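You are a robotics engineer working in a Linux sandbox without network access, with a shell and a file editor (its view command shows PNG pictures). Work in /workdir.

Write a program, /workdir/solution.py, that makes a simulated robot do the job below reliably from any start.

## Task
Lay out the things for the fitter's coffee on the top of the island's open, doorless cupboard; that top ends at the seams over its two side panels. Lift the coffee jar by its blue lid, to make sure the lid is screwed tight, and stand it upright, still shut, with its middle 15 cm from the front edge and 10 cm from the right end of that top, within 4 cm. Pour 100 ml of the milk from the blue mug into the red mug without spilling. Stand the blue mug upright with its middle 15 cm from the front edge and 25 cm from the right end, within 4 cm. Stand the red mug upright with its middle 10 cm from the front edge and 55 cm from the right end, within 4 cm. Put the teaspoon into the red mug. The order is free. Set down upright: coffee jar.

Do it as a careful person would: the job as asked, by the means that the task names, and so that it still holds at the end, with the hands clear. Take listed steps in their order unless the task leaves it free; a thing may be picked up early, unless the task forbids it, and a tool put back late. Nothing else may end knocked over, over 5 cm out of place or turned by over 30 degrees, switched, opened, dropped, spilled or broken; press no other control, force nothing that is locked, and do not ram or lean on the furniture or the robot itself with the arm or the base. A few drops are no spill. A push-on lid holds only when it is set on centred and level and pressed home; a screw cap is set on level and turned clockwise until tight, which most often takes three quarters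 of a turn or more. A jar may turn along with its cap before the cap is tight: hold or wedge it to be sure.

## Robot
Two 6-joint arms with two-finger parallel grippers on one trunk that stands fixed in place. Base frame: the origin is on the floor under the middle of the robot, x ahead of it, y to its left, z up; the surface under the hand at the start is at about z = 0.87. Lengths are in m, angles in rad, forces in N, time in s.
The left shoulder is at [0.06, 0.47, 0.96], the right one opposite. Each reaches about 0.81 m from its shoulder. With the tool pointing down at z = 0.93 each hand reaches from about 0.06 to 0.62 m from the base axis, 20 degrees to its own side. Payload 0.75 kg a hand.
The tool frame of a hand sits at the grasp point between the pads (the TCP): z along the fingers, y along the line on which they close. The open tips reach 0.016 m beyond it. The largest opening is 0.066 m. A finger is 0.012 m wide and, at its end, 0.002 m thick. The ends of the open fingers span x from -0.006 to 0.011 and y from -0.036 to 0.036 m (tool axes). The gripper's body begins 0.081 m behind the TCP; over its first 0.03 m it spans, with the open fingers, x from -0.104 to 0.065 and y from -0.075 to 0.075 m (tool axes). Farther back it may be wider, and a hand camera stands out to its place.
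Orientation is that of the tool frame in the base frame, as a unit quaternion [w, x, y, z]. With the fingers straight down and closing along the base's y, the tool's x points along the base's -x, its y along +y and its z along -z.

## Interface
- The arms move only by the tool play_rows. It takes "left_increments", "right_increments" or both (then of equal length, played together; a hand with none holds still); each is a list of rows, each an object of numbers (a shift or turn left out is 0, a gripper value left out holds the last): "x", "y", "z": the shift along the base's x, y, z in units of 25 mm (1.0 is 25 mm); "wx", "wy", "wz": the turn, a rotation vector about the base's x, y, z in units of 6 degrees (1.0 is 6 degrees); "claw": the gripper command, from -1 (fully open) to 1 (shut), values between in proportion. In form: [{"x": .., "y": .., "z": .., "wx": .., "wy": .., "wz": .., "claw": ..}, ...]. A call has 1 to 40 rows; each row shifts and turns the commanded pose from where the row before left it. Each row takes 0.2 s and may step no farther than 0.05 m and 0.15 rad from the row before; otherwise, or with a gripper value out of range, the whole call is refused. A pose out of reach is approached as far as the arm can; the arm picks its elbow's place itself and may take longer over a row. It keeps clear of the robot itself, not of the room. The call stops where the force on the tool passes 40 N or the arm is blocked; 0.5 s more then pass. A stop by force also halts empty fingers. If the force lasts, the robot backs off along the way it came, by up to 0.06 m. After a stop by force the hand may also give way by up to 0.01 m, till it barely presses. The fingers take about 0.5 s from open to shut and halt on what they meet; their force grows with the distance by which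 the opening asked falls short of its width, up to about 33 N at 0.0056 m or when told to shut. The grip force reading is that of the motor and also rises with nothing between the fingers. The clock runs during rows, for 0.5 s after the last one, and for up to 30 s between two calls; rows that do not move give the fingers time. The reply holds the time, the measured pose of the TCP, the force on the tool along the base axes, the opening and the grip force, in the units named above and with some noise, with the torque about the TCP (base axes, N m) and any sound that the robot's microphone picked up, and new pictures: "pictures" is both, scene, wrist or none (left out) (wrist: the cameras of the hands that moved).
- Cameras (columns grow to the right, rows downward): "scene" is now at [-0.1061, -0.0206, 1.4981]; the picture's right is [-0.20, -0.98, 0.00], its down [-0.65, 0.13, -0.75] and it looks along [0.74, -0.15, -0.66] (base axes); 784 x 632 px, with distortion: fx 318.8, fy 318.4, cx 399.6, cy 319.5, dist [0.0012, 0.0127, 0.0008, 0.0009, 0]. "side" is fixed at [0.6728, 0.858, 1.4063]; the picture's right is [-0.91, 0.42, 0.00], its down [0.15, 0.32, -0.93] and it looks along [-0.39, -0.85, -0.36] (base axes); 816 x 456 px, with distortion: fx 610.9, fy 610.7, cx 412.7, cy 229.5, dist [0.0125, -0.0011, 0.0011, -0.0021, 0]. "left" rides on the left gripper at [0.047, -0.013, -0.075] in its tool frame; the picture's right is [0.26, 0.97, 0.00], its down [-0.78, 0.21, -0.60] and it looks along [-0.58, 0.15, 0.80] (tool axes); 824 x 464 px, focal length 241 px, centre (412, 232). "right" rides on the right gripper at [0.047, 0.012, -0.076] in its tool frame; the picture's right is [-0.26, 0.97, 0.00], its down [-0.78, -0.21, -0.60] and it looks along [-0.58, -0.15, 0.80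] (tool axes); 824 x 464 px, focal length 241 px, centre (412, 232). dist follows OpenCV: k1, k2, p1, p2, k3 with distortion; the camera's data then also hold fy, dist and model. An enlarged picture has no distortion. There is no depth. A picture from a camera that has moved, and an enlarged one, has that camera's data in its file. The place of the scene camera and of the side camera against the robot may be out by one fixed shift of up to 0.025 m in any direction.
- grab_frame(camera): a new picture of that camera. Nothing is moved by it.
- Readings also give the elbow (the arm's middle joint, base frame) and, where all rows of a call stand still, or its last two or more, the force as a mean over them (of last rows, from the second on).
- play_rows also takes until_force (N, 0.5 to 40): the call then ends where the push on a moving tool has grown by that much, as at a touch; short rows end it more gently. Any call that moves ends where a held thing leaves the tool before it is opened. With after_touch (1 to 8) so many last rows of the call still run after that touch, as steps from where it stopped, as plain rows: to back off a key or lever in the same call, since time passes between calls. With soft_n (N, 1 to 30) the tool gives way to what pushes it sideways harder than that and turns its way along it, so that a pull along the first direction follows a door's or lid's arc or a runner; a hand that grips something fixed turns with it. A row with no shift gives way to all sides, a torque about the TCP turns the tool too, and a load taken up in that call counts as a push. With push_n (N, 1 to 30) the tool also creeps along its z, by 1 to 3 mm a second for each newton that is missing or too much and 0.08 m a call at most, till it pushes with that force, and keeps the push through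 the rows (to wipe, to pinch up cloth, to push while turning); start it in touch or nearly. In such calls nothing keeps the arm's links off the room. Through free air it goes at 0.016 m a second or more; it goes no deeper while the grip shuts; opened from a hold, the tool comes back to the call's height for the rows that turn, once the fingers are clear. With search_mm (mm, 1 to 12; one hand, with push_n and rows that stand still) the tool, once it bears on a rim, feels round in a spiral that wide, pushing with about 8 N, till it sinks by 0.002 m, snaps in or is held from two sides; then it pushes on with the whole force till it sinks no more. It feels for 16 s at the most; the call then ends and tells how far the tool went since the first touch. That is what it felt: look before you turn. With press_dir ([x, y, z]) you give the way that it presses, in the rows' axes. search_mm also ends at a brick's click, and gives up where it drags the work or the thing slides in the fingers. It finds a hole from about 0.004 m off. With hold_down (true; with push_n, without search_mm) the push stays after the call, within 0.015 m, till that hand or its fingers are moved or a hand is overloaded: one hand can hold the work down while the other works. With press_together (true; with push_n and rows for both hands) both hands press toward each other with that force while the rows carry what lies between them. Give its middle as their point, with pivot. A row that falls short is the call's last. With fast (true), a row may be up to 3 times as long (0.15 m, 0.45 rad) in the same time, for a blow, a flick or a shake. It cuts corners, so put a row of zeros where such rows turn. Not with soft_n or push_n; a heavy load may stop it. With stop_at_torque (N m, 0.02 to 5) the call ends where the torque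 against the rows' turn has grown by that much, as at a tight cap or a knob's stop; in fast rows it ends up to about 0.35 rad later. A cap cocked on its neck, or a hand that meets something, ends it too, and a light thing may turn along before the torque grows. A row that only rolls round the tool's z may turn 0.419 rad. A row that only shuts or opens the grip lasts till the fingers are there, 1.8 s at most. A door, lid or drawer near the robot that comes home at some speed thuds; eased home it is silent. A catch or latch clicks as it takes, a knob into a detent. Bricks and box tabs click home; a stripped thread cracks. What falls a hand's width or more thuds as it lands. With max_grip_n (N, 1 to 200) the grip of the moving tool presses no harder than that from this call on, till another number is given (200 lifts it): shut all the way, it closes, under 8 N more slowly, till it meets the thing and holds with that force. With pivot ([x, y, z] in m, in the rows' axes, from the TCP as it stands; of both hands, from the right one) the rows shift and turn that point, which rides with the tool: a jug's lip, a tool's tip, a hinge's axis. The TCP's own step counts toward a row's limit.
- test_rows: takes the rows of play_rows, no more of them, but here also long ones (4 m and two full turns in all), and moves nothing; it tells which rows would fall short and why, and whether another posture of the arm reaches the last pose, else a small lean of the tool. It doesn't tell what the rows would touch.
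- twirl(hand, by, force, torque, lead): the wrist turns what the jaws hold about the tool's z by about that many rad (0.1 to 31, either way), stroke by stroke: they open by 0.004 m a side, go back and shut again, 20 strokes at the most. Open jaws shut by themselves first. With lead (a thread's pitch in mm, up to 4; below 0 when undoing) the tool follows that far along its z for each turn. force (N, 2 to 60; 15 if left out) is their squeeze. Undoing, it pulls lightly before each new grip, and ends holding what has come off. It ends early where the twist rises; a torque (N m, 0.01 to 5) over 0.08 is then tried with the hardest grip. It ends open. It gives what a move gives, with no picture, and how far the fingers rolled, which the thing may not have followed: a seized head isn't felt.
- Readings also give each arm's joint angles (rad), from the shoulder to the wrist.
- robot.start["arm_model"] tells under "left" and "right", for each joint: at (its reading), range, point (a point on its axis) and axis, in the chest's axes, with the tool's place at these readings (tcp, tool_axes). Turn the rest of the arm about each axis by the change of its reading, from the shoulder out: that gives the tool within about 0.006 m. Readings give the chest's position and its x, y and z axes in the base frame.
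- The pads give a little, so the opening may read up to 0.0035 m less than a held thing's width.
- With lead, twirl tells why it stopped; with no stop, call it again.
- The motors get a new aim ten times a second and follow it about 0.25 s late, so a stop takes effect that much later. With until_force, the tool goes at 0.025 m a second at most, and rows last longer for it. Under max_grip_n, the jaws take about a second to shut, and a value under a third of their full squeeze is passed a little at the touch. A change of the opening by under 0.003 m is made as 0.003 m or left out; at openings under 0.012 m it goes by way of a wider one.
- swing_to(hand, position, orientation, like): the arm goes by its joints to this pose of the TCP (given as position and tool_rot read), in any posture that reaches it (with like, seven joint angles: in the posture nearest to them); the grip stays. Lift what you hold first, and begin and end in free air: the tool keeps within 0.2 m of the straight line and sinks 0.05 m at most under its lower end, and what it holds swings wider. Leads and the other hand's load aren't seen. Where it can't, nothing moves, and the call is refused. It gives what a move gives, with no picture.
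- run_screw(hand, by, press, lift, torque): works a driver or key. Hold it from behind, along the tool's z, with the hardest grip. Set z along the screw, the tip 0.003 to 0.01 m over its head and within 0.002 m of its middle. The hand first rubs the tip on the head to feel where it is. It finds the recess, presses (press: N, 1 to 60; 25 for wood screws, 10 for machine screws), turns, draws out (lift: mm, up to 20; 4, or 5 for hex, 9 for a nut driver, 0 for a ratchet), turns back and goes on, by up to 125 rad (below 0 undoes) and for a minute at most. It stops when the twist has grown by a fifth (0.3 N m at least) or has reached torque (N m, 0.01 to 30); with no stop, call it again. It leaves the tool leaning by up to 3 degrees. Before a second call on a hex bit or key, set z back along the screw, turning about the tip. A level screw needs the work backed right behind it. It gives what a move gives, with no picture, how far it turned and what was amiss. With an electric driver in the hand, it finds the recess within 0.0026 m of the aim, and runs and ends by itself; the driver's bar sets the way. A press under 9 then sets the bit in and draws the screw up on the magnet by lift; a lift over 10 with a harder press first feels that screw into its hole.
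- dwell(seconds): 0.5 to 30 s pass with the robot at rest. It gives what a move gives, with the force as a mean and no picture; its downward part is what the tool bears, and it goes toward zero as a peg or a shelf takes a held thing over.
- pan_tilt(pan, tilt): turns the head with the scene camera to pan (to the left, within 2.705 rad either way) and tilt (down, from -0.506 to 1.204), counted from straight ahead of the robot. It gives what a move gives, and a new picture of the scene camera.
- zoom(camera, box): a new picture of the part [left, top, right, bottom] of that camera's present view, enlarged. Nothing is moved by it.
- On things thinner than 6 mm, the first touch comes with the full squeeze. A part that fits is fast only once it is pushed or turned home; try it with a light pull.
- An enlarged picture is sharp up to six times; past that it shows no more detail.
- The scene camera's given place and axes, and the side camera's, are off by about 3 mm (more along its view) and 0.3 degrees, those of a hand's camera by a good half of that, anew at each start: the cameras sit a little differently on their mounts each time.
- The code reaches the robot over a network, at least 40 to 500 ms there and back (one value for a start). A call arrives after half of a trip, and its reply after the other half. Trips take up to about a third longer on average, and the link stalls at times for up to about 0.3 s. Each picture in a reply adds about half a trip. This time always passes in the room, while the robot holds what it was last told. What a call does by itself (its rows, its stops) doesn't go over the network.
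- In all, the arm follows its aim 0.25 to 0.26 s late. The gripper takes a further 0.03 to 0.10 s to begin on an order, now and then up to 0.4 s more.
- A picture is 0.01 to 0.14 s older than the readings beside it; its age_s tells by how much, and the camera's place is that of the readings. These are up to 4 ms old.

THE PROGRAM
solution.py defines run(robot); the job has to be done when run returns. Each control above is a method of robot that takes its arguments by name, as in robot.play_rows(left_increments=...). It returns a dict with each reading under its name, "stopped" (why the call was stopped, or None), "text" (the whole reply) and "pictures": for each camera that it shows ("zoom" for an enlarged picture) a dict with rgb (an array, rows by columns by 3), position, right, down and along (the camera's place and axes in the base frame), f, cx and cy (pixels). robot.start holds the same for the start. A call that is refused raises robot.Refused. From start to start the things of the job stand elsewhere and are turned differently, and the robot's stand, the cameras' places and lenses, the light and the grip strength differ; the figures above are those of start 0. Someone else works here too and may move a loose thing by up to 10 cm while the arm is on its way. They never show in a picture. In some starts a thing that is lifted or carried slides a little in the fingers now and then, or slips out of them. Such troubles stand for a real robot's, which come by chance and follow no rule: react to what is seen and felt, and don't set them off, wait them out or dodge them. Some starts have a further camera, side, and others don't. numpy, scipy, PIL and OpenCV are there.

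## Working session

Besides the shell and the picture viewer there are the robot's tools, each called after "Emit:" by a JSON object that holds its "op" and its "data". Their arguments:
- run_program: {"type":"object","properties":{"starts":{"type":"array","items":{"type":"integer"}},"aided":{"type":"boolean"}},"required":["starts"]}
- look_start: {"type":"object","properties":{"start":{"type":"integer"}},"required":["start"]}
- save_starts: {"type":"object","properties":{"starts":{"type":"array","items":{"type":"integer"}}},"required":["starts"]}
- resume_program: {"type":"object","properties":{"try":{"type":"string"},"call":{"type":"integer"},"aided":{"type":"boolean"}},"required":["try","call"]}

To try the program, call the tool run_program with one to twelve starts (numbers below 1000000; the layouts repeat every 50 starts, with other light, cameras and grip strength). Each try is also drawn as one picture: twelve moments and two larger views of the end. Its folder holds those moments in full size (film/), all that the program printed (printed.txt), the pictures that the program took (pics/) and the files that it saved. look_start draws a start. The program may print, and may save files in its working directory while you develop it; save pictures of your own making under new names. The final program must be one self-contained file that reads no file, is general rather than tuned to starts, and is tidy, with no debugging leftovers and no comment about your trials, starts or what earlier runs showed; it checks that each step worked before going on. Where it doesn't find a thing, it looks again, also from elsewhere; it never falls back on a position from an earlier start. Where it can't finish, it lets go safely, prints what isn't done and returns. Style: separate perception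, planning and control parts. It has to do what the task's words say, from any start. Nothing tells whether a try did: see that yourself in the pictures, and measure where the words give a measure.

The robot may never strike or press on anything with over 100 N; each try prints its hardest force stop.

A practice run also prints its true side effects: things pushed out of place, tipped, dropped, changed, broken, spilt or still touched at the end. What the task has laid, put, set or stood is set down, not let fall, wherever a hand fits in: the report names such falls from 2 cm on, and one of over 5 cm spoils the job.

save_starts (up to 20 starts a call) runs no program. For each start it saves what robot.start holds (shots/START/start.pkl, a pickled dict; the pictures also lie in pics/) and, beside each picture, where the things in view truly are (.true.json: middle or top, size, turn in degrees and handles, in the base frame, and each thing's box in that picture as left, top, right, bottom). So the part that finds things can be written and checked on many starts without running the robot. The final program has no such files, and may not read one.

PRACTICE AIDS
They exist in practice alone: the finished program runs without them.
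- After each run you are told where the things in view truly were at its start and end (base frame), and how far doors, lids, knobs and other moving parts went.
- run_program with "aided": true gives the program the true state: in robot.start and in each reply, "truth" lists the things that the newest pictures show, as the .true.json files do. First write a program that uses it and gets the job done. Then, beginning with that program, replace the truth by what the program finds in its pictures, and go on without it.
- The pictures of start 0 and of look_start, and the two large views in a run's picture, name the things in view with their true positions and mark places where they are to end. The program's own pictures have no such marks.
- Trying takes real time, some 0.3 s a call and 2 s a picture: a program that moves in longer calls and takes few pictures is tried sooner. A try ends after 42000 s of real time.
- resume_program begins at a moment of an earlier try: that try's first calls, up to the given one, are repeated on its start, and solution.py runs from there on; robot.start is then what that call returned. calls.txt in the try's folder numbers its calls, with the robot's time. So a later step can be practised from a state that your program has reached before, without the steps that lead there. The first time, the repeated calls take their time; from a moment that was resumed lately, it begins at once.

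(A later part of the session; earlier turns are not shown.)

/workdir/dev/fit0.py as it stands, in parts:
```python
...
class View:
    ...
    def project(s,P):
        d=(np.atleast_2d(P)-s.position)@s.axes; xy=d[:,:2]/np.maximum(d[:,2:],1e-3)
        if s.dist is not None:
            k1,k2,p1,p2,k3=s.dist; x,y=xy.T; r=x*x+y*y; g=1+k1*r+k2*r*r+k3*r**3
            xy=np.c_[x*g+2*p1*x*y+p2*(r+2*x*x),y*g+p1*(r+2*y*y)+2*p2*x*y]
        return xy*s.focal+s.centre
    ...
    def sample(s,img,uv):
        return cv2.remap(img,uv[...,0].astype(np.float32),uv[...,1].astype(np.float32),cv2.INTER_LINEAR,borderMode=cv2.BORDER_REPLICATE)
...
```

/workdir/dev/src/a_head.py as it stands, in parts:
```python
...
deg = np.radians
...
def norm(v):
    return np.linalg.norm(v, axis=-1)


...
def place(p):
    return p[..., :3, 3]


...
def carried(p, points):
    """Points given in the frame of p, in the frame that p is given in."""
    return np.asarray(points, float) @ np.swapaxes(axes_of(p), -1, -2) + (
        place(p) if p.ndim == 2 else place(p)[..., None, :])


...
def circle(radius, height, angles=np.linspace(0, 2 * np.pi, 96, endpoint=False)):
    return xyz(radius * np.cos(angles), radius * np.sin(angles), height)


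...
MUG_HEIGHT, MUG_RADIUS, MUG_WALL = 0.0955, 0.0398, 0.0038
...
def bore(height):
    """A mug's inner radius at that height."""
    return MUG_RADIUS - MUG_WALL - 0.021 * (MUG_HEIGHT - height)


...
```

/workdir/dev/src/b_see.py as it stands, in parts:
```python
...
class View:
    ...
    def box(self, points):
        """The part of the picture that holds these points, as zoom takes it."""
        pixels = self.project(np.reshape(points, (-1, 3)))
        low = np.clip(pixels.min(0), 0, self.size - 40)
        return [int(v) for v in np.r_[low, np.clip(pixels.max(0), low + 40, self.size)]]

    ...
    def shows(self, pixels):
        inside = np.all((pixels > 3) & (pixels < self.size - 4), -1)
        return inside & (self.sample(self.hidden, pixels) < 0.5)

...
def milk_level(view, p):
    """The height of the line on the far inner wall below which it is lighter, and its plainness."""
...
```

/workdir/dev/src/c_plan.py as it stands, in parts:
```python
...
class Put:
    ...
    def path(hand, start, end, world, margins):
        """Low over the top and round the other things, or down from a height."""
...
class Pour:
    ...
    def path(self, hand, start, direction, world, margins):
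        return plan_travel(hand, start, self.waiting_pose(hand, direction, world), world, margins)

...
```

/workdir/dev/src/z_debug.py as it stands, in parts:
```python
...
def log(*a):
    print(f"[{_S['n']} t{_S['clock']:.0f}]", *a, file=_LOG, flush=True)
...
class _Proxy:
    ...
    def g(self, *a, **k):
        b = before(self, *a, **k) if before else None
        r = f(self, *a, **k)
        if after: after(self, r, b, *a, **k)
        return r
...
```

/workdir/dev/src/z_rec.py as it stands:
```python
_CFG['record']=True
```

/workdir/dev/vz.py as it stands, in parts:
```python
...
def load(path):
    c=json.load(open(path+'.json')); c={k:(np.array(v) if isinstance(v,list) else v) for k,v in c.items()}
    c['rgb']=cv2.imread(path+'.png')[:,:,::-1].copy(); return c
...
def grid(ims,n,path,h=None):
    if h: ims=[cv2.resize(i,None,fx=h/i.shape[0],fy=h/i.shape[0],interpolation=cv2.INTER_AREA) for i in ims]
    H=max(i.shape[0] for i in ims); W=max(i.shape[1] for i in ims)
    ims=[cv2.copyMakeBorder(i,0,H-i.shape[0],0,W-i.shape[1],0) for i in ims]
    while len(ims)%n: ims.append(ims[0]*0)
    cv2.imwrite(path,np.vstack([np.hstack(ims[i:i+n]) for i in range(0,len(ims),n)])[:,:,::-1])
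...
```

Emit:
{"op": "run_program", "data": {"starts": [1,2], "aided": true}}

```text
start 1: the program ran to its end; ended at 404 s after 227 calls; force stops 1, the hardest at 45 N; side effects: none; picture: runs/014_start1/film.png
truly, at the start (base frame, m): coffee jar middle [0.451, -0.236, 0.951], turned 97.0 degrees; island open cupboard top top [0.35, -0.075, 0.87], turned -90.0 degrees; mug middle [0.387, 0.186, 0.917], turned 111.0 degrees; mug middle [0.391, 0.026, 0.917], turned -169.0 degrees; teaspoon middle [0.273, -0.077, 0.877], turned 177.0 degrees; lid middle [0.451, -0.236, 1.023], turned 97.0 degrees; battery two release catch middle [0.492, 0.391, 0.908], turned to -0.0 degrees (shut 0.0, open 12.0)
truly, at the end (base frame, m): coffee jar middle [0.361, -0.304, 0.951], turned 105.0 degrees; island open cupboard top top [0.35, -0.075, 0.87], turned -90.0 degrees; mug middle [0.364, -0.15, 0.917], turned 142.0 degrees; mug middle [0.307, 0.16, 0.917], turned 80.0 degrees; teaspoon middle [0.316, 0.152, 0.937], turned -145.0 degrees; lid middle [0.361, -0.304, 1.023], turned 105.0 degrees; tool battery middle [0.486, 0.448, 0.908], turned -86.0 degrees; battery two release catch middle [0.492, 0.391, 0.908], turned to -0.0 degrees (shut 0.0, open 12.0); long spirit level middle [0.549, -0.511, 0.898], turned 92.0 degrees; middle cleat screw middle [0.52, 0.76, 0.926], slid to 0.0 (shut 0.0, open 0.018); cordless drill middle [0.602, 0.469, 0.903], turned -86.0 degrees; cordless drill trigger middle [0.614, 0.441, 0.902], slid to -0.0 (shut 0.0, open 0.009)
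truly, parts that move: battery two release catch turns from 0 (shut) to 12 (open) degrees: -0 at the start, -0 to -0 on the way, -0 at the end; cordless drill trigger slides from 0 (shut) to 9 (open) mm: -0 at the start, -0 to -0 on the way, -0 at the end; last cleat screw slides from 0 (shut) to 18 (open) mm: 0 at the start, 0 to 0 on the way, 0 at the end; middle cleat screw slides from 0 (shut) to 18 (open) mm: 0 at the start, 0 to 0 on the way, 0 at the end; cordless drill chuck turns from 0 (shut) to 360 (open) degrees: -0 at the start, -0 to -0 on the way, -0 at the end
While lifting the jar and standing it in its place: the right arm stopped: stopped in row 4 (right hand): the force on the tool passed its limit at 45 N (the readings are from after the stop); the commanded pose is now the measured one.
While standing the blue mug in its place: the blue mug has to be taken in another way.
The coffee things are laid out.

start 2: the program ran to its end; ended at 582 s after 340 calls; force stops 1, the hardest at 43 N; side effects: none; picture: runs/014_start2/film.png
truly, at the start (base frame, m): coffee jar middle [0.484, -0.261, 0.951], turned -163.0 degrees; island open cupboard top top [0.4, -0.075, 0.87], turned -90.0 degrees; mug middle [0.402, 0.14, 0.917], turned 180.0 degrees; mug middle [0.392, -0.024, 0.917], turned -84.0 degrees; teaspoon middle [0.339, -0.12, 0.877], turned 175.0 degrees; lid middle [0.484, -0.261, 1.023], turned -163.0 degrees
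truly, at the end (base frame, m): coffee jar middle [0.415, -0.291, 0.951], turned -163.0 degrees; island open cupboard top top [0.4, -0.075, 0.87], turned -90.0 degrees; mug middle [0.427, -0.149, 0.917], turned 6.0 degrees; mug middle [0.345, 0.158, 0.917], turned 162.0 degrees; teaspoon middle [0.379, 0.162, 0.939], turned -155.0 degrees; lid middle [0.415, -0.291, 1.023], turned -163.0 degrees; tool battery middle [0.536, 0.448, 0.908], turned -86.0 degrees; battery two release catch middle [0.542, 0.391, 0.908], turned to -0.0 degrees (shut 0.0, open 12.0); last cleat screw middle [0.57, 0.64, 0.926], slid to 0.0 (shut 0.0, open 0.018); long spirit level middle [0.599, -0.511, 0.898], turned 92.0 degrees
truly, parts that move: battery two release catch turns from 0 (shut) to 12 (open) degrees: -0 at the start, -0 to -0 on the way, -0 at the end; last cleat screw slides from 0 (shut) to 18 (open) mm: 0 at the start, 0 to 0 on the way, 0 at the end; cordless drill chuck turns from 0 (shut) to 360 (open) degrees: -0 at the start, -0 to -0 on the way, -0 at the end; cordless drill trigger slides from 0 (shut) to 9 (open) mm: -0 at the start, -0 to -0 on the way, -0 at the end
While lifting the jar and standing it in its place: the right arm stopped: stopped in row 1 (right hand): the force on the tool passed its limit at 43 N (the readings are from after the stop); the commanded pose is now the measured one.
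While pouring the milk: the left arm stopped: stopped in row 6 (left hand): the held thing left the tool; the commanded pose is now the measured one.
While putting the spoon into the red mug: the right arm stopped: stopped in row 4 (right hand): the held thing left the tool; the commanded pose is now the measured one.
While putting the spoon into the red mug: the right arm stopped: stopped in row 10 (right hand): the held thing left the tool; the commanded pose is now the measured one.
While putting the spoon into the red mug: the fingers missed the teaspoon.
The coffee things are laid out.
```

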